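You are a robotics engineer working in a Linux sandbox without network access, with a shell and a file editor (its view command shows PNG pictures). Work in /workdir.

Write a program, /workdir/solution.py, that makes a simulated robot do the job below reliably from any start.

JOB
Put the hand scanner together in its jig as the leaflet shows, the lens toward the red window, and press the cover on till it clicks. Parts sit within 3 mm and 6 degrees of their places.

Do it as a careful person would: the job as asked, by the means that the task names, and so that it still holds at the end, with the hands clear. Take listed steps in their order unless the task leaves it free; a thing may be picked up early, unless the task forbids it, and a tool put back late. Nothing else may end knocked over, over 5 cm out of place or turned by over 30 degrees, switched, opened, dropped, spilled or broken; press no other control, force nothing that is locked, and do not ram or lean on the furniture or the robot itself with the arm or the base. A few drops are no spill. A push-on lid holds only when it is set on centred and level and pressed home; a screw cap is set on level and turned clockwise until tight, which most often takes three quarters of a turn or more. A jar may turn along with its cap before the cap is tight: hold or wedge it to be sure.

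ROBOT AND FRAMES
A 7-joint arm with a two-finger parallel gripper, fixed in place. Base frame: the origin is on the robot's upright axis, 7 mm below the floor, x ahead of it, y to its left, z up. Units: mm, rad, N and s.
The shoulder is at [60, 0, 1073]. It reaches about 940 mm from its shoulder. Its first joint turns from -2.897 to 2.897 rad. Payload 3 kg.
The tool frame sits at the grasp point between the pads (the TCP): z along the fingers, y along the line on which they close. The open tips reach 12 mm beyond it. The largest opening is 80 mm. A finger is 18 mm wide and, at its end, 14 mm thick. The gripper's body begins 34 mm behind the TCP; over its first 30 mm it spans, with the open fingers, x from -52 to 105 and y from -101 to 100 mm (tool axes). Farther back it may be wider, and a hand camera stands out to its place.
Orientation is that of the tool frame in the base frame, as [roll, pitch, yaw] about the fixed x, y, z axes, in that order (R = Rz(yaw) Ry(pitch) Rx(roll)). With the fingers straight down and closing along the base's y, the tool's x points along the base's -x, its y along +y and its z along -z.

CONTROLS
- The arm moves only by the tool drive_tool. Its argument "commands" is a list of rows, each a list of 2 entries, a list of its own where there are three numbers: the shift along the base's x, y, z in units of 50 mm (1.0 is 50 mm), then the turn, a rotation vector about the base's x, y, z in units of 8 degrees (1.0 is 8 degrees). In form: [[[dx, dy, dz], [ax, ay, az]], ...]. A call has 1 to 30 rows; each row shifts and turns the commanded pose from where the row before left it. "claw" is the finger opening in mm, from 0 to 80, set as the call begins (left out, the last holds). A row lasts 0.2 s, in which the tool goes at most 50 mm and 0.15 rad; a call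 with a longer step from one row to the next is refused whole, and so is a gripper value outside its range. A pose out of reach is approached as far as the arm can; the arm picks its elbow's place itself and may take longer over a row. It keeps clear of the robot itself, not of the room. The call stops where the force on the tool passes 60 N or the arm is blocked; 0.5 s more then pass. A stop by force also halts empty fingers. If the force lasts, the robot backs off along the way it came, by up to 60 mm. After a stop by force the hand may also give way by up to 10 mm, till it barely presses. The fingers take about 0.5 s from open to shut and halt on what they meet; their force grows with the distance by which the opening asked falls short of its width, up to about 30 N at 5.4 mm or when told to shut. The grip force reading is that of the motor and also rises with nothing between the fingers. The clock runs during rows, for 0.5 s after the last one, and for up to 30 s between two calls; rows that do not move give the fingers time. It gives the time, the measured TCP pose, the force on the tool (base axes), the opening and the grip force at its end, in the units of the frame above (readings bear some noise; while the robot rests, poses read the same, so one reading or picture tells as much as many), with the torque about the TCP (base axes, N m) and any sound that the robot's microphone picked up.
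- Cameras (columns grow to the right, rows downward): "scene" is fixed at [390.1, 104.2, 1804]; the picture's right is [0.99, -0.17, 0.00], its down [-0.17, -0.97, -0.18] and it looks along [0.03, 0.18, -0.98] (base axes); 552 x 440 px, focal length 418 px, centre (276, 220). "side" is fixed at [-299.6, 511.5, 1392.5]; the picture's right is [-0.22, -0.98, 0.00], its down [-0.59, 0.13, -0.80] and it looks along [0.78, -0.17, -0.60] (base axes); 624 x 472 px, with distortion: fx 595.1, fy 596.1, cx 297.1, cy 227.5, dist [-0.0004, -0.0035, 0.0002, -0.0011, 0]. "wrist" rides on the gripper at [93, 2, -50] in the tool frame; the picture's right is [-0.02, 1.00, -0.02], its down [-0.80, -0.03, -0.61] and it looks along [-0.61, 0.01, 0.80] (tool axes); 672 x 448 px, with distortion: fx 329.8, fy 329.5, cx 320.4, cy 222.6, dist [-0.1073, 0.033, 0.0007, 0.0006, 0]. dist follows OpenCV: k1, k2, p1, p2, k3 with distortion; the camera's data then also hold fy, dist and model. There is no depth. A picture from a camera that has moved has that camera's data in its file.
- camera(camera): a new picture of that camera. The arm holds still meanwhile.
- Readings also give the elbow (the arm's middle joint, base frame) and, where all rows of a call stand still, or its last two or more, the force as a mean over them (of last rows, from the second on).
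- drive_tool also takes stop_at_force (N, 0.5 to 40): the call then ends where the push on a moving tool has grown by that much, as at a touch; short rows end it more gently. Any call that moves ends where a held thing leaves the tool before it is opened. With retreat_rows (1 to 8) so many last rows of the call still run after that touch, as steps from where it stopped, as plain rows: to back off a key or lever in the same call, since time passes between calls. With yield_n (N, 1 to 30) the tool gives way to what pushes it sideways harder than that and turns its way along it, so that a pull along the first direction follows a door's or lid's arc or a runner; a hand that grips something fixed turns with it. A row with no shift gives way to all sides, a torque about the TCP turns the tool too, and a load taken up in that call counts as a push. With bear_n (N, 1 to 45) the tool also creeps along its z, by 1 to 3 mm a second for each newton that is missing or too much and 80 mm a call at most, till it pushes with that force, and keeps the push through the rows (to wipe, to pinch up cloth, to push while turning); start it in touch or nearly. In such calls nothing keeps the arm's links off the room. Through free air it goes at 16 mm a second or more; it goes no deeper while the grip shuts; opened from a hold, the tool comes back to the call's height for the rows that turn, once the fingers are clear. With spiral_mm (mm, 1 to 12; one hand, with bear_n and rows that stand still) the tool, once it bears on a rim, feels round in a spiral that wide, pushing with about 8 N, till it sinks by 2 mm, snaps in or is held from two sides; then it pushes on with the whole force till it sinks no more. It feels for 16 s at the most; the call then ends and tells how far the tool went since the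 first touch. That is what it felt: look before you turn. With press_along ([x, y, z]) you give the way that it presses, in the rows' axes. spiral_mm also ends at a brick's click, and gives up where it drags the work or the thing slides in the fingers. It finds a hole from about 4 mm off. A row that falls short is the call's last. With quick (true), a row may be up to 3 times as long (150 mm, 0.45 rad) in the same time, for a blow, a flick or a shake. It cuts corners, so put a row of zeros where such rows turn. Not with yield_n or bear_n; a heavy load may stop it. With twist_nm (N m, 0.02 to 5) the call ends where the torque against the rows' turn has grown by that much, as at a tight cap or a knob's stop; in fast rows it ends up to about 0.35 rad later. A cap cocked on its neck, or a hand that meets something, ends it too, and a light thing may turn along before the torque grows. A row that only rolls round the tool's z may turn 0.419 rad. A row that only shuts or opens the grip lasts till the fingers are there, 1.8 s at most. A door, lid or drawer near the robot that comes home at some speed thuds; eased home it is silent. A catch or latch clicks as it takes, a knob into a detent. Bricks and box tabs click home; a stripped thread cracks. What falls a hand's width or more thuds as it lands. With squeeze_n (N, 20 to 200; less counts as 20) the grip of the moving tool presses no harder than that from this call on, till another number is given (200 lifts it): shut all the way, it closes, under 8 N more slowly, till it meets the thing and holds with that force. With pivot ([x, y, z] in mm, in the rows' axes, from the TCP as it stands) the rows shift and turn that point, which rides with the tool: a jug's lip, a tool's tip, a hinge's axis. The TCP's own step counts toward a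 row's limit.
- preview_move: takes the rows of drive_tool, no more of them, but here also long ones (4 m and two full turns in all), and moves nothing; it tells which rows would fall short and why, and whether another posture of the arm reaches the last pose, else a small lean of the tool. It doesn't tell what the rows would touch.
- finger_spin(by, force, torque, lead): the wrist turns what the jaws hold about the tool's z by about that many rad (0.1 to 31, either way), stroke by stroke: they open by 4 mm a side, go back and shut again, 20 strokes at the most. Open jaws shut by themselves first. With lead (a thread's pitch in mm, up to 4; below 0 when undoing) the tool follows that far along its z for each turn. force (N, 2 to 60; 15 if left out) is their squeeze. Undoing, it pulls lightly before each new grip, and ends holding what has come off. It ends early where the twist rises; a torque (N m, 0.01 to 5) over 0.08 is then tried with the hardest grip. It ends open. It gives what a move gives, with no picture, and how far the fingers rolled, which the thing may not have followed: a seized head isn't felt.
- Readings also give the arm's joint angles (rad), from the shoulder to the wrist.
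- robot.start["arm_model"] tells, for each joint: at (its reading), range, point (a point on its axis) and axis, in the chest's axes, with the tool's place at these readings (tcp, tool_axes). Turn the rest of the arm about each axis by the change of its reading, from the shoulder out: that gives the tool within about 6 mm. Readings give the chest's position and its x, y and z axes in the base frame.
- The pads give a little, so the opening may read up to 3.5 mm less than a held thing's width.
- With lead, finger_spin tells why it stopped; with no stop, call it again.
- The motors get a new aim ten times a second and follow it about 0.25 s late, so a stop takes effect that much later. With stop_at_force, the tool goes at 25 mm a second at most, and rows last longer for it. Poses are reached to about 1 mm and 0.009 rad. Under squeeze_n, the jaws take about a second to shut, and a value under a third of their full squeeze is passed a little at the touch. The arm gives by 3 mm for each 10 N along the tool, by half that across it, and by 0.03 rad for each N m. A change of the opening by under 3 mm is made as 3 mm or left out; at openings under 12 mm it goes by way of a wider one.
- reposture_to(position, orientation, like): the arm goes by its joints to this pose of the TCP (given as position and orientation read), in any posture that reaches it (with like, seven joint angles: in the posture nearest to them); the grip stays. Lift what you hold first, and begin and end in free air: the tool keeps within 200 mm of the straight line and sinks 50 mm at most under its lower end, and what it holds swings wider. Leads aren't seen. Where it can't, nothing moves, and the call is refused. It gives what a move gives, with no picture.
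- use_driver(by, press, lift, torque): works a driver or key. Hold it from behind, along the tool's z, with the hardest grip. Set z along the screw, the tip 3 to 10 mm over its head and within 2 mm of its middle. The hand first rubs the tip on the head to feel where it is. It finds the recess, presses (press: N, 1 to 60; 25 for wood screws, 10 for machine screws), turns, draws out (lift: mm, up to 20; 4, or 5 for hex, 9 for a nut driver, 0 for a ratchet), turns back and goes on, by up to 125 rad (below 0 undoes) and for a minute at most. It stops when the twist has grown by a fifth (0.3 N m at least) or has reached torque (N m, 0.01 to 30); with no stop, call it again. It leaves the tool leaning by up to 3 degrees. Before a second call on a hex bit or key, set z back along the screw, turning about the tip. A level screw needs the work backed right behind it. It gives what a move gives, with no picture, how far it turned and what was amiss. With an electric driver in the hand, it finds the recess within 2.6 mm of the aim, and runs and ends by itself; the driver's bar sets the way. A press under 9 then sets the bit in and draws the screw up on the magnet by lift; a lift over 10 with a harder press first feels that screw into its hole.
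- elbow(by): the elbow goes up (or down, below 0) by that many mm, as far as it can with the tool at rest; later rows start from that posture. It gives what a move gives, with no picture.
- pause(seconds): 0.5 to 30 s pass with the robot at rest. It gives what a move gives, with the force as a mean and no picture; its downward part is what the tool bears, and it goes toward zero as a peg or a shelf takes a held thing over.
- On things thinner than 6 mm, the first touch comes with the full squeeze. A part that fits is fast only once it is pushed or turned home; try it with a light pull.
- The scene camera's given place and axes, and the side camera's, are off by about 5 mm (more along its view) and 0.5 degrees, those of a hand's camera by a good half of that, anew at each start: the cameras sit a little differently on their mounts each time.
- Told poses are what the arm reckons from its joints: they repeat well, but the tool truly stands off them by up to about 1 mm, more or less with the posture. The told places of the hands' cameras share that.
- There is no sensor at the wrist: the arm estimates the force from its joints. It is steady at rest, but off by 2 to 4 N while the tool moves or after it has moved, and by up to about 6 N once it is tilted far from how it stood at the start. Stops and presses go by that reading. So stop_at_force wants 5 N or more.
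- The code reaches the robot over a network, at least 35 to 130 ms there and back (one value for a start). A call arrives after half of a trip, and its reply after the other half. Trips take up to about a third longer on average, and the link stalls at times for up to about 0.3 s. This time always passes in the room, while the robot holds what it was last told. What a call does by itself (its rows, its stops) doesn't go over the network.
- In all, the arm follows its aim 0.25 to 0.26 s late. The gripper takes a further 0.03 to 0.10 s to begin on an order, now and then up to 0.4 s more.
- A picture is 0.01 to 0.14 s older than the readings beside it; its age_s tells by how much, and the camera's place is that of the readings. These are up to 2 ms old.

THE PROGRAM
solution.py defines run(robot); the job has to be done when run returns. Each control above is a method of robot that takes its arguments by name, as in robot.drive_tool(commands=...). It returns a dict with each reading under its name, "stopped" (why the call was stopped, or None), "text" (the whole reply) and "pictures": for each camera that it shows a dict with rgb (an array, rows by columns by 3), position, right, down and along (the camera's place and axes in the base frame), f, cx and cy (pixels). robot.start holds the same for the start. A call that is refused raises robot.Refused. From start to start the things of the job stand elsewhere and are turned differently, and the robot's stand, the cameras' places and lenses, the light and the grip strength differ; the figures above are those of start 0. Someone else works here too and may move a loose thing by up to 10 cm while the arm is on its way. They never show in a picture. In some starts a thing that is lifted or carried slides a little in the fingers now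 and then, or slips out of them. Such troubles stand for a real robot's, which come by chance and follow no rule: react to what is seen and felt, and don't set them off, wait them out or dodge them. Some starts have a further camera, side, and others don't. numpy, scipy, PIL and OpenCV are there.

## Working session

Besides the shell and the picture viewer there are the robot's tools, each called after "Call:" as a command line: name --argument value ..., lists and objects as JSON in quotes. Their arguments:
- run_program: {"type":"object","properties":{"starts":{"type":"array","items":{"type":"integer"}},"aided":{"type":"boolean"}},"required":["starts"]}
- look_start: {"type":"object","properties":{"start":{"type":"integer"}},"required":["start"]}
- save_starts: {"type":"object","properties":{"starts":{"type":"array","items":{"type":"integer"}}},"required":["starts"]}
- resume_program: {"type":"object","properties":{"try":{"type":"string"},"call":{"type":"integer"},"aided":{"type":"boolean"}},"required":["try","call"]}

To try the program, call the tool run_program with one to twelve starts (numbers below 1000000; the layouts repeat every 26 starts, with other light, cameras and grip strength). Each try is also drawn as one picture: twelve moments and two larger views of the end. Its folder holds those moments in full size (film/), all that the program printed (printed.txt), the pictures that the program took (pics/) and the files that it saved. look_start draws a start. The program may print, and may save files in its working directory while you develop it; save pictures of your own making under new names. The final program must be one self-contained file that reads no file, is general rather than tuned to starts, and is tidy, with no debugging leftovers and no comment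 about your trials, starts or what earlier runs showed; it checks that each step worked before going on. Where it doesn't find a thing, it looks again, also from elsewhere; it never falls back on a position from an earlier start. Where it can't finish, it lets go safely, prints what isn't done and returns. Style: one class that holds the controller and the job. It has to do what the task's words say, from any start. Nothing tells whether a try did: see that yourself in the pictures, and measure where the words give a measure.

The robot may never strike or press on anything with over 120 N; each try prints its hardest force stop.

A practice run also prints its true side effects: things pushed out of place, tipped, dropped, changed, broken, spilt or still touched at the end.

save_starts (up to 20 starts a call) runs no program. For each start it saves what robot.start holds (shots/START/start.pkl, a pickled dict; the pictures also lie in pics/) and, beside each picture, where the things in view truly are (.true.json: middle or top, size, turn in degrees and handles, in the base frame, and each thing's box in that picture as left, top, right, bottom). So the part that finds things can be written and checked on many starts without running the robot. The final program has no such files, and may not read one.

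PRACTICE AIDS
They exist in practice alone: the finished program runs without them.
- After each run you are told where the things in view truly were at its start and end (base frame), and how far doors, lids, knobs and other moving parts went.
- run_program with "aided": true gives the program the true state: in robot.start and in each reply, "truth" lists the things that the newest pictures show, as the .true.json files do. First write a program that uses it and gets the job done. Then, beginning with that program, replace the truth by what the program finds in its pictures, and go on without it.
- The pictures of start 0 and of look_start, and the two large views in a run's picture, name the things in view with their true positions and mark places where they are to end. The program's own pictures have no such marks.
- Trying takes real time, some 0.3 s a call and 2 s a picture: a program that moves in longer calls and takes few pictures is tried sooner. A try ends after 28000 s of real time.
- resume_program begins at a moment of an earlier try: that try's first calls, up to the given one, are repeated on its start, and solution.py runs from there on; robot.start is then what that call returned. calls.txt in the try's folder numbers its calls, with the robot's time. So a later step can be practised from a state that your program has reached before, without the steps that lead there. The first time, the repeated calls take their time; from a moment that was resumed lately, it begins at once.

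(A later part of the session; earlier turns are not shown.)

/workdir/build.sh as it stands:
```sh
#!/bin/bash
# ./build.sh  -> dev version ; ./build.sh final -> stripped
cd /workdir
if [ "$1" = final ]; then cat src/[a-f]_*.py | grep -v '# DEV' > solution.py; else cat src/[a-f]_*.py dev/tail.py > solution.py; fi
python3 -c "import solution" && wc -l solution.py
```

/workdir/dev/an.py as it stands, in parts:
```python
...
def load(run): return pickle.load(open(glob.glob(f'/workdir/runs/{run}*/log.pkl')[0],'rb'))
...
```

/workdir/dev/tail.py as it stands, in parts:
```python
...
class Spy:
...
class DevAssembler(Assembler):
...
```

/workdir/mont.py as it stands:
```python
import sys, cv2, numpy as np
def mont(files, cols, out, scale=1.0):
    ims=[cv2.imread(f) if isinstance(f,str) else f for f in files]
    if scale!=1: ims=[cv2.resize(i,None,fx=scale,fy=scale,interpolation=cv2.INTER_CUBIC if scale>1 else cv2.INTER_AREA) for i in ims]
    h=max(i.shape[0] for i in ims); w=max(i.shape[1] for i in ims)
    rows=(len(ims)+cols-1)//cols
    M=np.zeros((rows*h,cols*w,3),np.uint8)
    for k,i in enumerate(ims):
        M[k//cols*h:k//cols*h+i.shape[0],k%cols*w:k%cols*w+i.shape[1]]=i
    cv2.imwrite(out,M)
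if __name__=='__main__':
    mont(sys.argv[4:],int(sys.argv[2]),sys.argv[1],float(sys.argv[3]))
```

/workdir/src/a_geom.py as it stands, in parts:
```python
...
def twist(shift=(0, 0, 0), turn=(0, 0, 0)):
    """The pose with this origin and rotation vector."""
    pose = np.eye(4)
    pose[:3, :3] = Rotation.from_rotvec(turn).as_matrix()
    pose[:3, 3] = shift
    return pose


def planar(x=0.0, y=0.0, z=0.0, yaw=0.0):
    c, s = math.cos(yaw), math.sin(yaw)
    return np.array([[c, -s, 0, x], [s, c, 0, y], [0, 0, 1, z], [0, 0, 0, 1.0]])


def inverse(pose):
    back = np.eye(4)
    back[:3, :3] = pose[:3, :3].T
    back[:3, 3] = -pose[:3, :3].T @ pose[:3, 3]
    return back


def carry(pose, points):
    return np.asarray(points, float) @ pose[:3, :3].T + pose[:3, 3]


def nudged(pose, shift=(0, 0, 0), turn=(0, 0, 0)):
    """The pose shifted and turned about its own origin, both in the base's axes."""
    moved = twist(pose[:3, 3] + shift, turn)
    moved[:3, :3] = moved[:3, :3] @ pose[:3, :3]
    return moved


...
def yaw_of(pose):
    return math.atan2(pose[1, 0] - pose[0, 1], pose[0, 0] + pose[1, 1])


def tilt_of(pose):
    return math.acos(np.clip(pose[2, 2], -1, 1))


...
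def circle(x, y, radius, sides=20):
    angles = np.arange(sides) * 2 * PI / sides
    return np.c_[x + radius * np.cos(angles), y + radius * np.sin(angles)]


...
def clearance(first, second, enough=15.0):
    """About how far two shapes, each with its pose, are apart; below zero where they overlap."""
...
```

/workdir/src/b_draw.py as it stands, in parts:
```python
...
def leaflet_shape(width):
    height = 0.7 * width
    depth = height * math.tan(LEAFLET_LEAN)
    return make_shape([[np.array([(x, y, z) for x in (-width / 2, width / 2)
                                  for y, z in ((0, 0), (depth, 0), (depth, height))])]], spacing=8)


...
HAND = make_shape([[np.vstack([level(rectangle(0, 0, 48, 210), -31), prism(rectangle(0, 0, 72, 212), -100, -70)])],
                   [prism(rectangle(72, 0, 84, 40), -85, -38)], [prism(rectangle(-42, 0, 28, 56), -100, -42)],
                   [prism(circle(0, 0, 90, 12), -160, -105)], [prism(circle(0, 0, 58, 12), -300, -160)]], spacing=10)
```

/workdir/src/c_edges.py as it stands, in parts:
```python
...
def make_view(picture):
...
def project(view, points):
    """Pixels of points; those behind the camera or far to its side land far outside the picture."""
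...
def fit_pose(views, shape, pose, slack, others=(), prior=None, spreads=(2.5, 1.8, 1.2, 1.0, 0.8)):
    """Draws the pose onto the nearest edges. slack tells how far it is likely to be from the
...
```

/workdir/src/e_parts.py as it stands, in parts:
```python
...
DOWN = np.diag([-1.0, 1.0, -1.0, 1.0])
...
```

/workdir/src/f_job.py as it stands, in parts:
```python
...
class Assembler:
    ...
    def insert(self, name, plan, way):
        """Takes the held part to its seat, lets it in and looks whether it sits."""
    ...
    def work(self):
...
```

```bash
cd /workdir; head -40 runs/012_start0/say.txt; echo ------; cat runs/012_start1/say.txt | grep -v refit | cut -c1-150; ls runs/012_start1
```

```text
22 calibrated 0.80 0.86 [2.3 2.6 1.0] 746.99
22 found shell 0.81 [true [-0.5 0.5 0.5] 0.6 0]
22 found cover 0.92 [true [-0.7 0.8 -0.2] 0.2 0]
22 found module 0.82 [true [-0.9 -0.7 -0.4] 0.3 0]
22 found window 0.91 [true [-0.7 0.1 -0.7] -179.7 0]
22 found board 0.88 [true [-0.6 0.7 -0.8] -0.4 0]
22 found battery 0.94 [true [-0.9 -0.3 0.3] 0.1 0]
22 found trigger 0.93 [true [-0.5 0.4 -0.4] -0.2 0]
22 PLAN shell 0.56 39.66 57.66 0 [-21.9 5.3 15.8] 0.00 76.20
24 refit shell 0.77 [0.0 0.2 -0.3] 0.10
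26 refit shell 0.76 [-0.1 -0.1 0.0] 0.14
29 refit shell 0.61 [-0.1 -0.1 0.1] 0.05
30 grip 39.40 39.66 30.00 [1.1 -0.6 -0.6]
33 held shell 0.66 [-0.0 1.6 0.1] [0.1 0.0 -0.0]
35 held shell 0.66 [0.0 0.0 0.0] [-0.1 0.0 0.0]
37 held shell 0.66 [-0.0 0.0 0.0] [-0.1 0.0 0.0]
40 aimed [0.4 -0.1 15.4] [0.2 0.4 -0.5]
41 lowered [0.4 -0.0 0.5] True [-0.6 -1.7 1.0]
42 held shell 0.65 [0.0 -0.0 -0.0] [-0.0 -0.1 0.0]
48 refit shell 0.78 [-0.4 0.1 0.3] 0.15
48 sits shell [[0.6 -0.6 0.7]] True
48 PLAN module 2.18 35.87 53.87 0 [2.4 -2.6 31.1] 0.00 89.97
50 refit module 0.84 [0.1 0.4 -0.1] 0.13
52 refit module 0.81 [-0.0 0.0 -0.2] 0.17
55 refit module 0.77 [0.3 -0.1 0.4] 0.14
56 grip 35.50 35.87 30.30 [0.5 1.1 0.0]
59 held module 0.85 [-0.1 -0.0 0.1] [0.1 -0.2 0.3]
60   !! stopped in row 20: the held thing left the tool; the commanded pose is now the measured one
60 TROUBLE the arm did not get where it was sent (stopped in row 20: the held thing left the tool; the commanded pose is now the measured one)
67 found module 0.81 [true [-0.5 0.3 -1.2] 0.2 90]
67 aside module 1.15 [-167.4 -53.2 12.3] 35.87 0.74
69 refit module 0.85 [0.3 0.6 -0.1] 90.43
71 refit module 0.77 [0.1 -0.4 0.7] 90.39
74 refit module 0.72 [-0.0 -0.3 0.5] 90.54
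75 grip 35.90 35.87 30.30 [0.8 -0.1 0.0]
78 held module 0.81 [0.6 -1.0 -0.3] [-0.3 0.6 0.1]
80 held module 0.87 [0.3 0.1 -0.1] [0.0 0.3 -0.0]
82 aimed [-0.1 2.9 -0.0] [-0.2 0.1 -0.1]
83 lowered [-0.3 0.1 -0.7] True [0.8 -0.1 0.2]
85 aside module 17.06 [-166.2 -57.1 -0.0] 35.87 29.78
------
22 calibrated 0.72 1.00 [1.0 0.6 4.8] 730.28
22 found shell 0.66 [true [-0.2 0.2 -3.1] -0.0 0]
22 found cover 0.75 [true [-0.5 -0.3 -2.9] 0.2 0]
22 found module 0.79 [true [-1.0 -0.7 -2.5] 0.2 0]
22 found window 0.81 [true [-0.0 0.9 -2.7] 0.0 0]
22 found board 0.70 [true [-0.3 0.3 -3.6] 1.0 0]
22 found battery 0.83 [true [-0.3 -0.1 -2.5] -179.3 0]
22 found trigger 0.81 [true [-0.4 0.5 -3.0] -0.6 0]
22 PLAN shell 0.45 46.11 64.11 0 [-25.5 6.2 17.4] 0.00 76.20
30 grip 45.40 46.11 60.10 [-0.2 -3.3 0.6]
33 held shell 0.56 [-0.3 -1.7 0.0] [0.0 -0.1 -0.2]
35 held shell 0.57 [0.0 -0.0 -0.0] [0.1 -0.0 0.0]
37 held shell 0.56 [-0.0 -0.0 0.0] [-0.0 0.0 0.0]
39 aimed [-0.3 -0.1 20.0] [-0.1 0.0 0.0]
40 rubs [0.5 0.0 7.3] [0.4 -2.5 -0.3]
41 lowered [0.3 -0.3 0.5] True [-0.3 -2.5 0.6]
42 held shell 0.55 [0.1 0.1 0.1] [-0.3 0.1 0.0]
48 sits shell [[0.2 -0.2 0.1]] True
48 PLAN module 1.09 41.70 59.70 0 [2.8 -3.0 34.5] 0.00 89.86
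56 grip 41.60 41.70 59.50 [-0.4 -1.3 2.3]
59 held module 0.79 [-0.5 0.5 -0.4] [0.1 -0.9 -0.2]
61 held module 0.76 [0.9 -0.1 0.0] [0.0 1.3 0.2]
63 held module 0.72 [-0.8 0.1 0.2] [-0.1 -0.4 -0.5]
64 aimed [-0.1 -0.4 14.0] [0.0 -0.2 0.1]
65 lowered [-0.3 0.2 -0.1] True [0.2 0.7 2.5]
66 held module 0.74 [0.7 0.3 -0.1] [-0.4 0.7 -0.2]
72 sits module [[-0.6 0.3 -0.2]] True
72 PLAN window 4.95 3.01 21.01 10.03 [0.0 0.0 43.8] 0.00 90.01
82 grip 2.20 3.01 60.20 [-0.3 -0.7 -1.5]
85 held window 0.90 [0.0 0.2 -0.4] [0.5 0.0 -0.1]
87 held window 0.78 [0.0 0.1 0.1] [-0.1 0.0 0.0]
89 held window 0.84 [0.0 -0.4 0.1] [0.5 0.0 0.8]
91 aimed [0.4 0.0 4.2] [-0.1 0.1 0.3]
92 lowered [0.5 0.2 0.1] False [-0.3 -0.3 -0.5]
93 held window 0.87 [0.0 0.0 -0.1] [-0.0 0.0 0.2]
99 sits window [[-0.3 -0.4 -0.6]] True
99 aside board 4.79 [255.0 49.0 -0.0] 14.64 20.12
107 grip 12.80 14.64 60.00 [-0.2 -0.9 1.5]
110 held board 0.52 [-0.7 1.4 -0.2] [0.0 -0.7 0.2]
112 held board 0.59 [-0.3 0.1 0.1] [0.3 -0.7 -0.2]
115 aimed [0.2 -0.3 1.4] [0.2 -0.2 0.2]
116 lowered [0.3 -0.3 0.3] True [1.0 -0.8 1.1]
118 PLAN board 2.07 14.64 32.64 0 [0.0 -2.2 17.1] 0.00 90.00
126 grip 13.40 14.64 60.30 [1.5 -0.7 0.5]
129 held board 0.55 [-0.1 0.5 0.1] [-0.1 0.4 -0.0]
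131 held board 0.65 [0.0 -0.1 0.0] [-0.0 0.2 0.1]
133 held board 0.58 [-0.0 -0.1 -0.0] [0.1 -0.7 -0.1]
135 aimed [0.1 0.4 11.4] [-0.0 -0.1 0.4]
136 lowered [-0.1 0.7 -0.3] True [-1.2 -1.7 1.7]
137 held board 0.67 [-0.5 -0.0 -0.2] [0.0 -2.3 0.1]
143 sits board [[0.1 0.5 -0.1]] True
143 PLAN battery 4.24 20.35 38.35 0 [0.0 2.1 39.6] 20.00 76.28
151 grip 19.80 20.35 60.10 [-0.2 -1.4 0.9]
154 held battery 0.75 [0.6 -0.7 -0.5] [-0.2 0.3 -0.5]
156 held battery 0.75 [0.1 -0.1 -0.0] [0.2 0.3 0.1]
158 held battery 0.75 [0.3 0.2 -0.2] [-0.2 -0.3 -0.0]
160 aimed [0.3 0.2 16.3] [-0.0 0.0 0.5]
161 lowered [0.1 0.2 9.8] True [-0.1 -2.1 -0.1]
162 held battery 0.83 [0.3 -0.0 -0.1] [0.0 0.0 0.0]
164 aimed [-0.1 0.6 15.4] [-0.2 0.1 0.4]
165 lowered [-0.4 -0.2 10.1] True [0.5 -2.8 0.0]
166 held battery 0.83 [0.1 -0.0 -0.1] [0.0 0.0 0.1]
170 aimed [-0.5 0.3 15.7] [-0.4 0.4 0.5]
171 lowered [-0.2 -1.3 12.3] True [0.7 -1.6 -1.1]
172 held battery 0.81 [-0.0 -0.0 -0.0] [0.0 -0.1 0.1]
174 aimed [0.3 -0.2 15.6] [0.0 -0.1 -0.2]
175 lowered [0.2 0.1 11.0] True [-0.7 -2.7 1.2]
176 held battery 0.82 [0.1 0.0 -0.0] [-0.0 -0.0 -0.0]
178 aimed [-0.4 -0.3 16.0] [0.1 -0.2 -0.2]
179 lowered [-0.3 0.4 10.8] True [-1.5 -1.3 0.6]
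180 held battery 0.83 [0.0 -0.0 -0.0] [0.0 0.0 -0.0]
184 aimed [-0.4 0.5 15.6] [0.1 -0.1 -0.2]
185 lowered [0.0 -0.0 10.1] True [0.0 -1.4 -0.2]
186 held battery 0.82 [0.0 0.0 -0.0] [-0.0 -0.0 0.0]
190 aimed [-0.6 0.5 15.6] [0.1 -0.1 -0.1]
191 lowered [-0.5 0.9 11.3] True [-0.4 -2.2 0.2]
192 held battery 0.81 [0.0 0.0 0.0] [-0.0 -0.0 -0.1]
192 TROUBLE the battery does not go in
192 Traceback (most recent call last):
  File "solution.py", line 1347, in work
    self.advance(name)
    ~~~~~~~~~~~~^^^^^^
  File "solution.py", line 1320, in advance
    self.insert(name, plan, way)
    ~~~~~~~~~~~^^^^^^^^^^^^^^^^^
  File "solution.py", line 1293, in insert
    raise RuntimeError(f'the {name} does not go in')
RuntimeError: the battery does not go in

During handling of the above exception, another exception occurred:

Traceback (most recent call last):
  File "solution.py", line 1395, in run
    try: a.work()
         ~~~~~~^^
  File "solution.py", line 1350, in work
    self.recover()
    ~~~~~~~~~~~~^^
  File "solution.py", line 1337, in recover
    raise ValueError('still holding')
ValueError: still holding

192 cpu 64.61
calls.txt
film
film.png
log.pkl
pics
printed.txt
say.txt
solution.py
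```

```bash
cd /workdir; python3 dev/see.py 012_start1 158 166 full; sed -n 158,166p runs/012_start1/calls.txt | cut -c1-300; python3 - <<'E'
import pickle
L=pickle.load(open('runs/012_start1/log.pkl','rb'))
for n in (160,161,165):
    c,k,o=L['calls'][n-1]; print(n,o['text'])
E
```

```text
158 242.9 s camera
159 244.4 s drive_tool
160 245.3 s drive_tool
161 247.0 s drive_tool
162 247.0 s camera
163 248.2 s drive_tool
164 249.2 s drive_tool
165 250.8 s drive_tool
166 250.9 s camera
160 time_s: 245.3
position: [301.2, 487.8, 799.4]
orientation: [3.142, 0.347, -2.524]
contact_force: [-0.8, -1.6, -1.8]
moment: [0.07, -0.03, -0.04]
grip_width: 19.8
gripper_force: 60.4
joint angles: [1.429, 0.489, -0.358, 2.368, -0.56, 0.007, 1.077]
elbow: [119.1, 209.9, 1315.9]
joints allow a turn about the tool's z of: [2.443, -5.236]
chest position: [-0.1, 0.3, 1073.1]
chest axes: [[1.0, 0.0, 0.0], [0.0, 1.0, -0.0001], [0.0, 0.0001, 1.0]]
161 time_s: 247.0
position: [301.3, 487.7, 792.9]
orientation: [3.142, 0.347, -2.524]
contact_force: [-0.1, -2.1, -0.1]
moment: [0.11, 0.05, -0.04]
grip_width: 19.8
gripper_force: 59.7
joint angles: [1.436, 0.51, -0.365, 2.363, -0.559, -0.007, 1.084]
elbow: [119.0, 215.1, 1310.9]
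joints allow a turn about the tool's z of: [2.443, -5.236]
chest position: [-0.1, 0.2, 1073.1]
chest axes: [[1.0, 0.0, 0.0], [0.0, 1.0, 0.0], [0.0, 0.0, 1.0]]
stopped in row 6: the force on the tool changed by as much as was asked; the commanded pose now lies on the row's line, as far along as the tool got
165 time_s: 250.8
position: [301.7, 487.3, 793.0]
orientation: [3.141, 0.347, -2.524]
contact_force: [0.5, -2.8, 0.0]
moment: [0.12, 0.14, -0.02]
grip_width: 19.8
gripper_force: 59.9
joint angles: [1.436, 0.51, -0.367, 2.363, -0.559, -0.009, 1.08]
elbow: [118.9, 215.0, 1310.9]
joints allow a turn about the tool's z of: [2.443, -5.236]
chest position: [-0.1, 0.2, 1073.1]
chest axes: [[1.0, 0.0, 0.0], [0.0, 1.0, 0.0], [0.0, 0.0, 1.0]]
stopped in row 6: the force on the tool changed by as much as was asked; the commanded pose now lies on the row's line, as far along as the tool got
```

View /workdir/v/a.png

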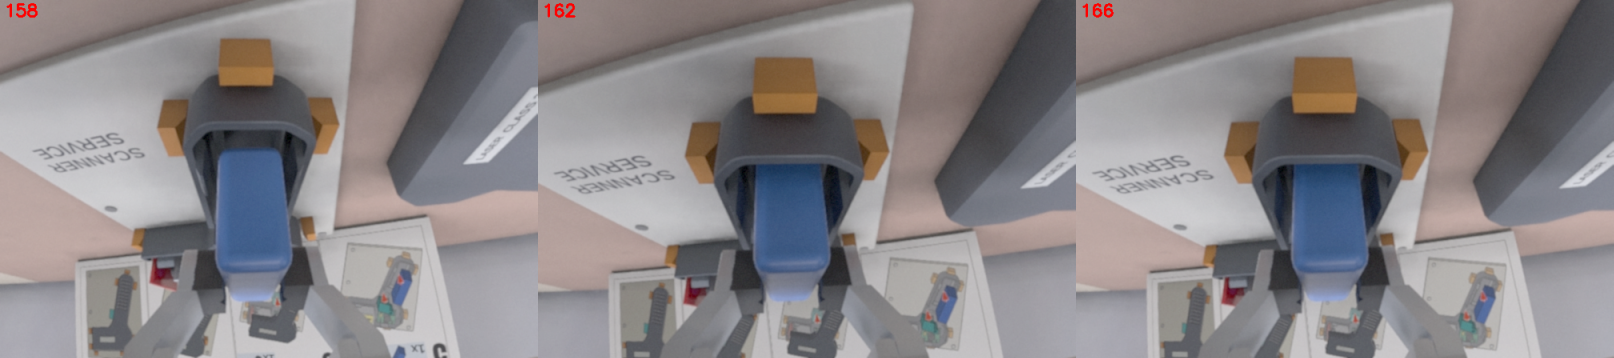

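```bash
cd /workdir; cat > solution.py <<'E'
import numpy as np
Z=[[0,0,0],[0,0,0]]
def run(robot):
    for i in range(22):
        o=robot.drive_tool(commands=[[[0,0,-2/50],[0,0,0]],Z,Z,Z])
        print(i,o['position'],o['contact_force'],o['moment'],o['grip_width'],[l for l in o['text'].split('\n') if 'heard' in l or 'stopp' in l])
        if o['contact_force'][2]>40: break
    robot.camera(camera='wrist')
E
```

```text
(no output)
```

Call:
resume_program --try "012_start1" --call 160

```text
start 1: the program ran to its end; ended at 268 s after 18 calls; force stops 0; side effects: scan battery is still touched; picture: runs/013_start1/film.png
truly, at the start (base frame, mm): lower scanner shell middle [501.0, 381.0, 750.0], turned -47.0 degrees; silver scan module middle [49.0, 628.0, 753.0], turned 83.0 degrees; blue battery pack middle [261.0, 788.0, 753.0], turned -75.0 degrees; red scanner window middle [543.0, 252.0, 758.0], turned 64.0 degrees; green circuit board middle [660.0, 462.0, 742.0], turned -97.0 degrees; teal scanner trigger middle [704.0, 271.0, 747.0], turned 54.0 degrees; scanner cover middle [185.0, 618.0, 746.0], turned -136.0 degrees; shoelace pack middle [650.0, 136.0, 743.0], turned 24.0 degrees; button tin middle [553.0, -64.0, 743.0], turned -89.0 degrees; brown order box inner wall middle [711.0, -28.0, 735.0], turned to -0.0 degrees (shut 90.0, open 0.0)
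truly, at the end (base frame, mm): lower scanner shell middle [361.0, 499.0, 758.0], turned -41.0 degrees; silver scan module middle [426.0, 526.0, 764.0], turned -42.0 degrees; blue battery pack middle [303.0, 491.0, 765.0], turned -55.0 degrees; red scanner window middle [448.0, 506.0, 766.0], turned -42.0 degrees; green circuit board middle [389.0, 558.0, 772.0], turned -41.0 degrees; teal scanner trigger middle [704.0, 271.0, 747.0], turned 54.0 degrees; scanner cover middle [185.0, 618.0, 746.0], turned -136.0 degrees; scanner leaflet middle [497.0, 620.0, 872.0], turned -38.0 degrees
truly, parts that move: brown order box inner wall turns from 90 (shut) to 0 (open) degrees: -0 at the start, -0 to -0 on the way, -0 at the end; brown order box wall top turns from 90 (shut) to 0 (open) degrees: -0 at the start, -0 to -0 on the way, -0 at the end; brown order box front wall turns from 90 (shut) to 0 (open) degrees: -0 at the start, -0 to -0 on the way, -0 at the end; brown order box left front ear turns from 90 (shut) to 0 (open) degrees: -0 at the start, -0 to -0 on the way, -0 at the end; brown order box right front ear turns from 90 (shut) to 0 (open) degrees: -0 at the start, -0 to -0 on the way, -0 at the end; light switch rocker turns from -7 (shut) to 7 (open) degrees: 7 at the start, 7 to 7 on the way, 7 at the end
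0 [301.4, 487.7, 797.2] [-0.9, -1.5, -1.8] [0.1, -0.04, 0.0] 19.8 []
1 [301.4, 487.9, 795.2] [-1.0, -2.0, -1.8] [0.19, -0.07, 0.03] 19.8 []
2 [301.2, 487.6, 793.6] [-1.8, -2.1, -0.4] [0.13, 0.0, -0.01] 19.8 []
3 [301.1, 487.5, 793.1] [-1.6, -2.8, 3.3] [0.09, 0.03, -0.01] 19.8 []
4 [301.2, 487.6, 792.7] [-1.6, -3.1, 6.0] [0.11, 0.04, 0.01] 19.8 []
5 [301.0, 487.9, 790.2] [-2.7, -3.1, 5.5] [0.14, -0.06, 0.03] 19.8 []
6 [301.0, 487.9, 789.9] [-2.3, -4.4, 8.3] [0.14, -0.02, 0.03] 19.8 []
7 [301.0, 488.1, 789.5] [-2.4, -5.0, 13.2] [0.06, -0.05, -0.03] 19.8 []
8 [300.9, 488.0, 787.3] [-3.1, -5.8, 13.1] [0.23, 0.12, 0.04] 19.8 []
9 [300.8, 487.9, 786.8] [-2.9, -5.1, 15.9] [0.21, 0.07, -0.01] 19.8 []
10 [300.9, 488.2, 785.9] [-1.3, -7.0, 19.3] [0.13, 0.04, -0.06] 19.8 []
11 [300.7, 487.9, 783.9] [0.3, -4.2, 18.0] [0.13, 0.15, 0.08] 19.8 []
12 [300.8, 488.0, 783.7] [-1.6, -6.0, 22.3] [0.11, 0.23, 0.04] 19.8 []
13 [300.7, 488.0, 783.7] [-2.2, -7.5, 27.1] [0.05, 0.25, 0.03] 19.8 []
14 [300.7, 488.1, 783.7] [-2.4, -8.7, 31.7] [0.01, 0.25, 0.02] 19.8 []
15 [300.6, 488.2, 783.7] [-2.7, -9.9, 36.3] [-0.04, 0.24, 0.0] 19.8 []
16 [300.5, 488.3, 783.7] [-2.9, -11.2, 40.8] [-0.09, 0.25, -0.01] 19.8 []
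```

```bash
cd /workdir; python3 - <<'E'
import pickle
for r in ('012_start0','012_start1'):
  L=pickle.load(open(f'runs/{r}/log.pkl','rb')); last=None
  for n,(c,k,o) in enumerate(L['calls'],1):
    for t in o.get('truth') or ():
        if 'leaflet' in t['name']:
            cur=(t['centre'],t['yaw'],t['tilt'])
            if cur!=last: print(r,n,cur,t['size'])
            last=cur
  if r.endswith('0'):
    for n in (249,257,258,259): print(n,L['calls'][n-1][2]['text'],[k for k in L['calls'][n-1][2]])
E
```

```text
012_start0 1 ([617.0, 581.0, 893.0], -43.0, 0) [423.0, 136.0, 292.0]
012_start0 125 ([617.0, 582.0, 893.0], -43.0, 0) [423.0, 136.0, 292.0]
012_start0 152 ([617.0, 583.0, 893.0], -43.0, 0) [423.0, 136.0, 292.0]
249 time_s: 360.2
position: [496.8, 438.5, 791.4]
orientation: [-3.14, 0.002, -2.569]
contact_force: [-3.1, -4.4, 11.5]
moment: [-0.02, 0.17, 0.07]
grip_width: 39.6
gripper_force: 30.3
joint angles: [1.218, 0.703, -0.435, 1.915, 0.478, 0.627, -0.093]
elbow: [182.8, 233.0, 1266.1]
joints allow a turn about the tool's z of: [2.443, -4.363]
chest position: [-0.1, -0.4, 1073.0]
chest axes: [[1.0, 0.0, 0.0003], [0.0, 1.0, 0.0003], [-0.0003, -0.0003, 1.0]] ['stopped', 'text', 'time_s', 'position', 'orientation', 'contact_force', 'moment', 'grip_width', 'gripper_force', 'joint angles', 'elbow', "joints allow a turn about the tool's z of", 'chest position', 'chest axes', 'truth', 'pictures']
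257 time_s: 372.3
position: [532.1, 454.9, 836.6]
orientation: [-3.141, 0.002, -2.33]
contact_force: [0.7, 0.0, 0.7]
mean force: [0.3, 0.24, 0.2]
moment: [0.03, 0.15, 0.02]
grip_width: 0.0
gripper_force: 21.4
joint angles: [1.169, 0.691, -0.442, 1.78, 0.407, 0.761, -0.295]
elbow: [193.9, 224.1, 1269.0]
joints allow a turn about the tool's z of: [2.618, -4.014]
chest position: [0.2, -0.1, 1073.0]
chest axes: [[1.0, 0.0, 0.0], [0.0, 1.0, 0.0], [0.0, 0.0, 1.0]] ['stopped', 'text', 'time_s', 'position', 'orientation', 'contact_force', 'mean force', 'moment', 'grip_width', 'gripper_force', 'joint angles', 'elbow', "joints allow a turn about the tool's z of", 'chest position', 'chest axes', 'truth', 'pictures']
258 time_s: 374.5
position: [531.8, 455.4, 812.1]
orientation: [3.142, 0.002, -2.328]
contact_force: [1.1, 0.5, 0.6]
moment: [-0.16, 0.1, -0.11]
grip_width: 0.0
gripper_force: 21.1
joint angles: [1.166, 0.742, -0.433, 1.768, 0.442, 0.728, -0.316]
elbow: [198.0, 232.9, 1255.0]
joints allow a turn about the tool's z of: [2.618, -4.014]
chest position: [0.2, -0.1, 1073.0]
chest axes: [[1.0, 0.0, 0.0], [0.0, 1.0, 0.0], [0.0, 0.0, 1.0]]
heard: snap
stopped in row 8: the force on the tool changed by as much as was asked; the commanded pose now lies on the row's line, as far along as the tool got ['stopped', 'text', 'time_s', 'position', 'orientation', 'contact_force', 'moment', 'grip_width', 'gripper_force', 'joint angles', 'elbow', "joints allow a turn about the tool's z of", 'chest position', 'chest axes', 'heard', 'stopped in row 8', 'truth', 'pictures']
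259 time_s: 375.9
position: [531.9, 455.5, 811.7]
orientation: [3.142, 0.002, -2.328]
contact_force: [0.8, 0.3, 2.8]
mean force: [0.65, 0.27, 2.55]
moment: [-0.21, 0.14, -0.09]
grip_width: 0.0
gripper_force: 20.9
joint angles: [1.164, 0.744, -0.433, 1.766, 0.442, 0.728, -0.314]
elbow: [198.0, 232.9, 1255.0]
joints allow a turn about the tool's z of: [2.618, -4.014]
chest position: [0.1, -0.1, 1073.0]
chest axes: [[1.0, 0.0, 0.0001], [0.0, 1.0, 0.0], [-0.0001, 0.0, 1.0]] ['stopped', 'text', 'time_s', 'position', 'orientation', 'contact_force', 'mean force', 'moment', 'grip_width', 'gripper_force', 'joint angles', 'elbow', "joints allow a turn about the tool's z of", 'chest position', 'chest axes', 'truth', 'pictures']
012_start1 1 ([475.0, 650.0, 872.0], -41.0, 0) [403.0, 130.0, 278.0]
012_start1 155 ([497.0, 620.0, 872.0], -38.0, 0) [403.0, 130.0, 278.0]
```

```bash
cd /workdir; ./build.sh; cat > dev/t5.py <<'E'
import sys,pickle; sys.path.insert(0,'/workdir')
from solution import *
np.set_printoptions(precision=1,suppress=True,linewidth=150)
L=pickle.load(open(f'runs/{sys.argv[1]}/log.pkl','rb')); jig=L['jig']
t=[t for t in L['calls'][0][2]['truth'] if 'leaflet' in t['name']][0]
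w,d,h=t['size']; P=planar(*t['centre'],math.radians(t['yaw']))@planar(0,-d/2,-h/2)
print('true leaflet in jig',(inverse(jig)@P)[:3,3],w)
S=leaflet_shape(w)
def tp(o): return twist(o['position'],Rotation.from_euler('xyz',o['orientation']).as_rotvec())
for n in range(int(sys.argv[2]),int(sys.argv[3])+1):
    c,k,o=L['calls'][n-1]
    if c!='drive_tool': continue
    p=tp([x for x in L['calls'][:n-1] if x[0]=='drive_tool'][-1][2]); out=[]
    for r in k['commands']:
        p=nudged(p,np.array(r[0])*50,np.radians(8)*np.array(r[1])); out.append(clearance((HAND,p),(S,P),60))
    q=inverse(jig)@tp(o)
    print(n,q[:3,3],round(math.degrees(yaw_of(q@DOWN))),round(math.degrees(tilt_of(q@DOWN))),o['contact_force'],np.round(out).astype(int))
E
python3 dev/t5.py 012_start0 120 127; python3 dev/t5.py 012_start0 148 154;  python3 dev/t5.py 012_start1 143 157
```

```text
1399 solution.py
true leaflet in jig [-36.8 104.2   0. ] 423.0
121 [26.5 50.9 45.6] 90 1 [0.6, 0.0, 0.4] [32 32 32]
122 [26.9 50.6 70.6] 90 1 [0.2, -0.2, -1.1] [35 37 40 43]
123 [ 29.5  44.8 116.7] 90 3 [0.9, 0.7, 0.2] [51 59 59 59]
125 [ 35.   53.9 116.4] 165 3 [0.0, -0.7, 0.0] [60 60 60 51 42 33 26 20 16 12 10 10 10]
127 [ 298.4 -115.4  116.7] 91 6 [0.8, 0.9, 0.5] [27 44 54 60 60 60 60 60 60 60 60 60 60]
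true leaflet in jig [-36.8 104.2   0. ] 423.0
148 [51.1 54.3 57.8] 91 0 [0.8, 0.2, -0.1] [33 33 33]
149 [51.5 54.1 83.1] 91 0 [0.9, -0.1, -0.1] [36 39 41 44]
150 [ 54.1  45.3 117.3] 90 3 [0.4, -0.2, -0.5] [60 60 60]
152 [ 59.9  55.3 117.6] 164 3 [-0.2, 0.0, 0.9] [60 60 47 50 42 34 27 21 16 13 10 10 10]
154 [ 408.6 -106.9  126.2] -140 1 [0.4, -0.4, -0.3] [25 37 46 58 60 60 60 60 60 60 60 60]
true leaflet in jig [-13.9 123.9   2.7] 403.0
144 [-268.1  147.9  151.2] 57 20 [-0.4, -1.3, 0.2] [22 22 23 26 30 34 40 45 40 33 30 28 27 26 30 34 34 34]
146 [-267.2  148.1   92.1] 56 20 [-0.8, -2.8, -0.2] [28 19 19 19]
148 [-267.3  148.1   71.8] 56 20 [-2.2, -1.2, 0.8] [13 13 13]
149 [-267.2  148.1   41.6] 56 20 [-0.3, -1.1, 0.7] [12 11 10  8  7  7  7  7]
151 [-267.3  148.2   41.8] 56 20 [-0.2, -1.4, 0.9] [7 7 7]
152 [-266.9  148.6   49.4] 56 20 [1.5, -2.3, -0.7] [6 7]
153 [-267.4  148.2   79.9] 56 20 [-0.4, -0.5, -2.6] [11 14 14 14]
155 [-40.1 -51.8 126.6] 76 20 [-0.4, -1.4, -1.3] [21 27 32 46 60 60 60 60 60 60 60 60 60]
157 [-38.9 -50.7  77.9] 77 20 [-0.5, -1.6, -1.2] [60 60 60 60]
```

View /workdir/runs/012_start1/film.png

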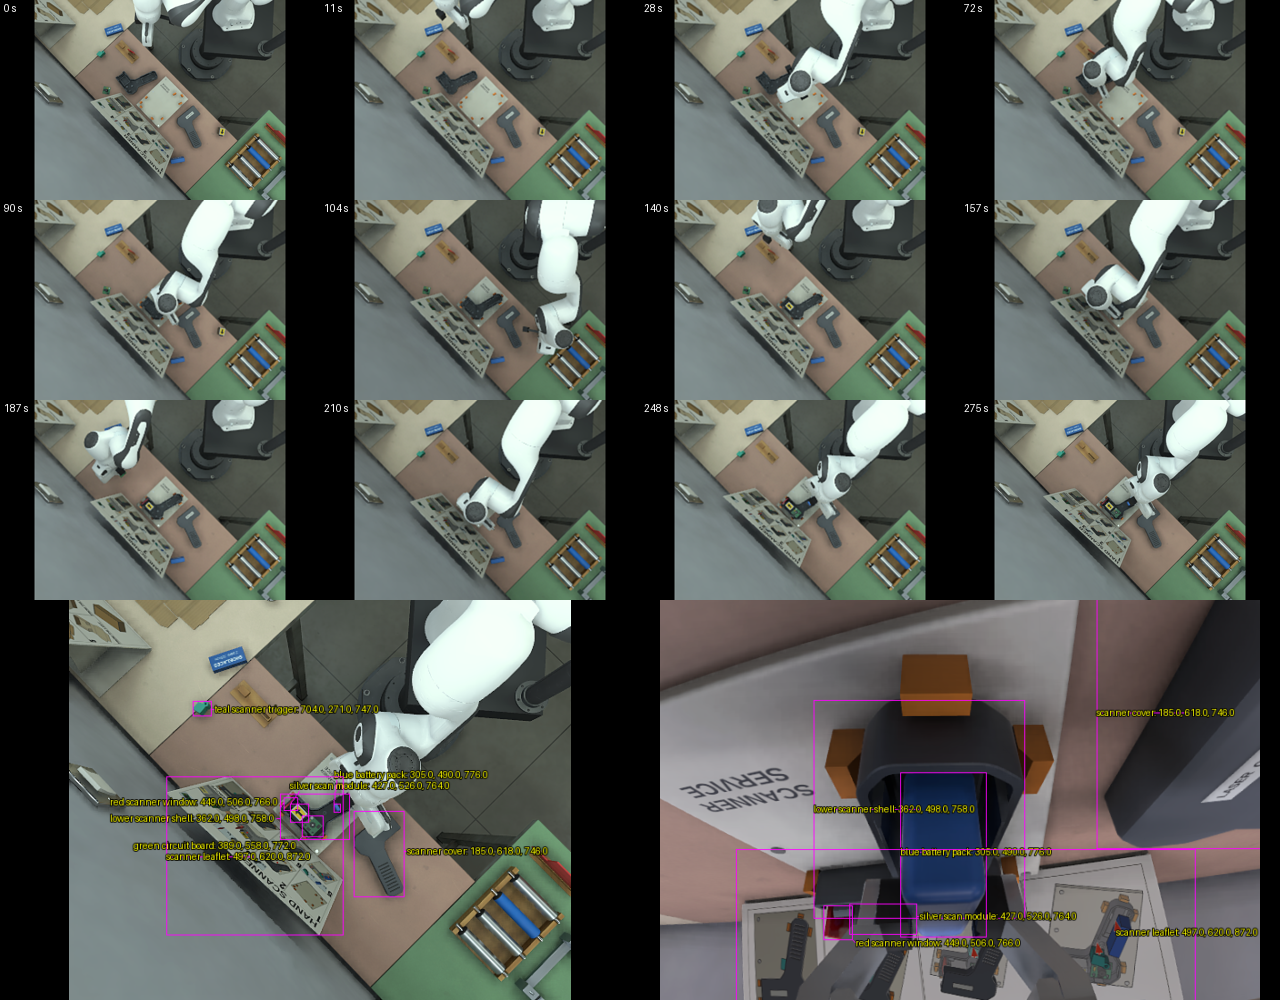

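```bash
cd /workdir; cat > dev/t6.py <<'E'
import sys,pickle; sys.path.insert(0,'/workdir')
from solution import *
from mont import mont
ims=[]
for r in ('012_start0','012_start1'):
  L=pickle.load(open(f'runs/{r}/log.pkl','rb')); jig=L['jig']
  t=[t for t in L['calls'][0][2]['truth'] if 'leaflet' in t['name']][0]
  w,d,h=t['size']; P=planar(*t['centre'],math.radians(t['yaw']))@planar(0,-d/2,-h/2); S=leaflet_shape(w)
  print([n for n,(c,k,o) in enumerate(L['calls'],1) if 138<n<160 and any('leaflet' in t['name'] for t in o.get('truth') or ())])
  for name,p in L['start']['pictures'].items():
    if name=='wrist': continue
    v=make_view(p); im=cv2.resize(p['rgb'][:,:,::-1],None,fx=2,fy=2,interpolation=cv2.INTER_CUBIC)
    px=project(v,carry(P,S.points))*2
    for q in px: cv2.circle(im,tuple(q.astype(int).tolist()),1,(0,0,255),-1)
    lo=np.maximum(px.min(0)-40,0).astype(int); hi=(px.max(0)+40).astype(int); ims.append(im[lo[1]:hi[1],lo[0]:hi[0]])
mont(ims,4,'v/a.png')
E
python3 dev/t6.py
```

```text
[139, 140, 141, 142, 143, 144, 145, 146, 147, 148, 149, 150, 151, 152, 153]
[139, 140, 141, 142, 143, 144, 145, 146, 147, 148, 149, 150, 151, 152, 153, 154, 155, 156, 157, 158, 159]
```

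View /workdir/v/a.png

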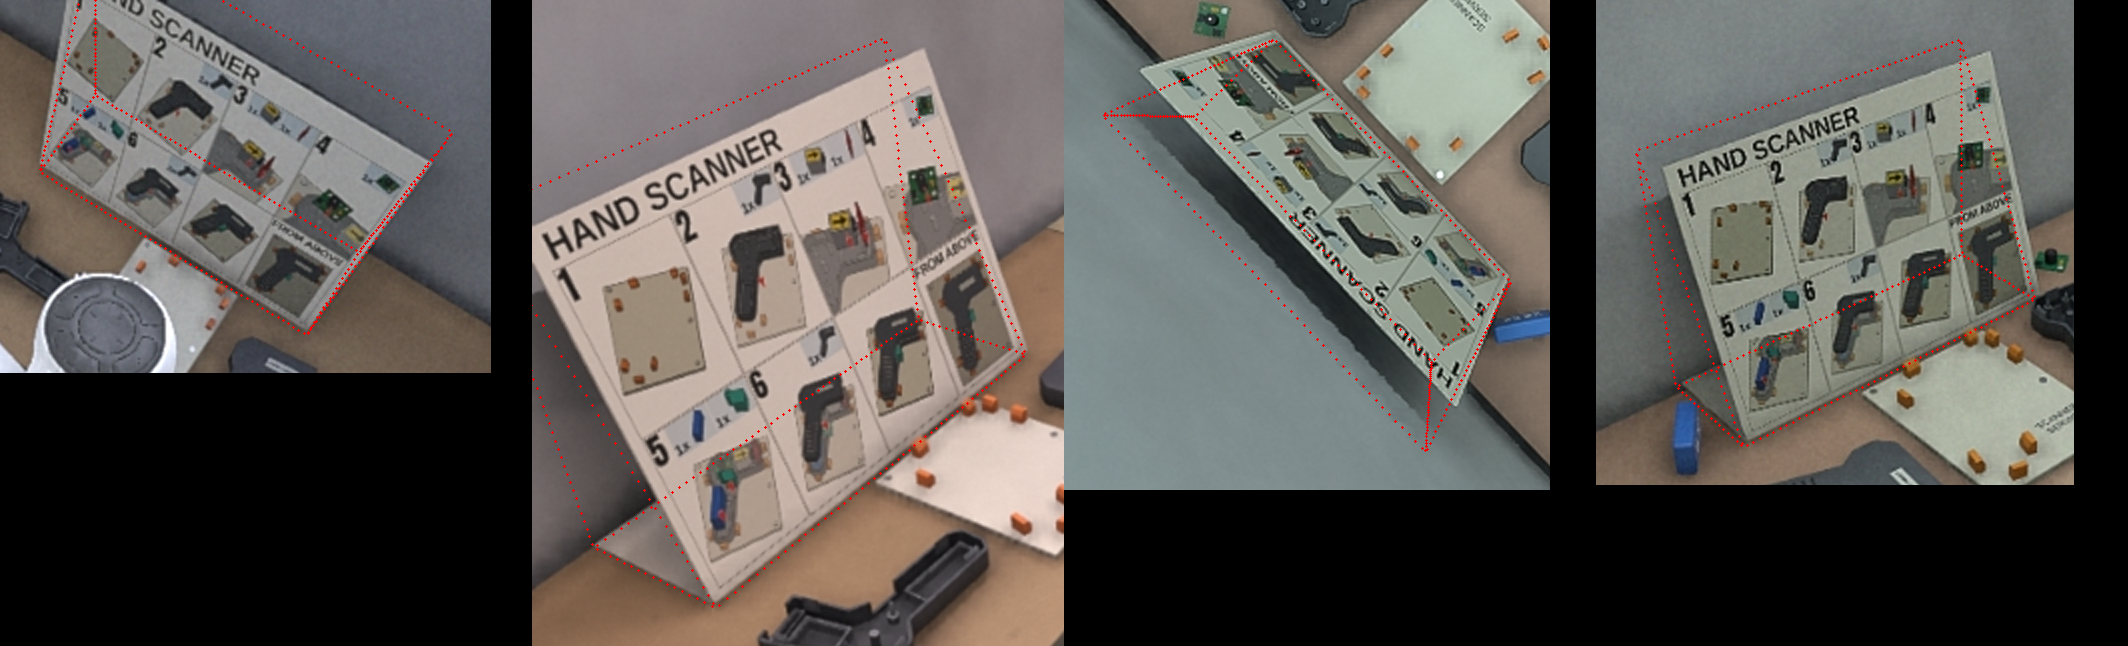

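```bash
cd /workdir; export OMP_NUM_THREADS=1 OPENBLAS_NUM_THREADS=1; cat > dev/replay.py <<'E'
import sys,pickle,os; sys.path.insert(0,'/workdir')
import solution
from solution import *
np.set_printoptions(precision=1,suppress=True,linewidth=150)
class End(BaseException): pass
class Tape:
    Refused=type('Refused',(Exception,),{})
    def __init__(s,L,last): s.L=L; s.start=L['start']; s.i=0; s.last=min(last,len(L['calls']))
    def __getattr__(s,name):
        def call(**k):
            if s.i>=s.last: raise End
            if name=='camera':
                while s.L['calls'][s.i][0]!='camera': s.i+=1
            elif s.L['calls'][s.i][0]=='camera': return [c for c in s.L['calls'][:s.i] if c[0]!='camera'][-1][2]
            s.i+=1; return s.L['calls'][s.i-1][2]
        return call
def replay(run,last,verbose=False,only=None):
    L=pickle.load(open(f'/workdir/runs/{run}/log.pkl','rb')); os.chdir('/tmp')
    spy=Spy(Tape(L,last)); a=DevAssembler(spy); a.shown=[]
    if verbose: spy.out=sys.stdout
    if only: only(a)
    try: a.work()
    except End: pass
    os.chdir('/workdir'); return a,L
def true_leaflet(L):
    t=[t for c in L['calls'][:9] for t in c[2]['truth'] if 'leaflet' in t['name']][0]
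    w,d,h=t['size']; return planar(*t['centre'],math.radians(t['yaw']))@planar(0,-d/2,-h/2),w,d,h
E
cat > dev/t7.py <<'E'
from replay import *
for r in ('012_start0','012_start1'):
    V=[]
    def only(a):
        def ts(views): V.extend(views); raise End
        a.take_stock=ts
    a,L=replay(r,30,only=only); P,w,d,h=true_leaflet(L)
    S,Q=a.fixtures['leaflet']; print('true',(inverse(a.jig)@P)[:3,3],w,'est',(inverse(a.jig)@Q)[:3,3],2*S.half[0],math.degrees(yaw_of(inverse(a.jig)@Q)),a.bench)
    for lean in (14,16,17,18,19,20,22):
        solution.LEAFLET_LEAN=math.radians(lean)
        p,m=fit_pose(V[:5],leaflet_shape(w),P,[2,2,1,.001,.001,.01]); print(lean,round(m,2),(inverse(P)@p)[:3,3])
E
python3 dev/t7.py
```

```text
true [-36.8 104.2   0. ] 423.0 est [-39.4 108.6   0. ] 436.0 0.0 [[-418. -140.]
 [ 419.  243.]]
14 0.44 [-1.4  0.3 -1.1]
16 0.52 [-1.3 -0.1 -1.2]
17 0.56 [-1.3 -0.9 -0.7]
18 0.59 [-1.4 -2.   0.1]
19 0.57 [-1.4 -2.9  0.8]
20 0.53 [-1.  -2.7  0.3]
22 0.46 [-1.  -2.4  0.3]
true [-13.9 123.9   2.7] 403.0 est [ 14.1 128.8   0. ] 349.0 0.0 [[-418. -141.]
 [ 419.  243.]]
14 0.61 [-0.9  2.   0.3]
16 0.67 [-1.   1.8  0.4]
17 0.7 [-1.   1.2  0.8]
18 0.73 [-1.  -0.1  1.8]
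19 0.71 [-1.1 -1.1  2.6]
20 0.66 [-0.9 -1.1  2.5]
22 0.6 [-0.7  0.5  1.3]
```

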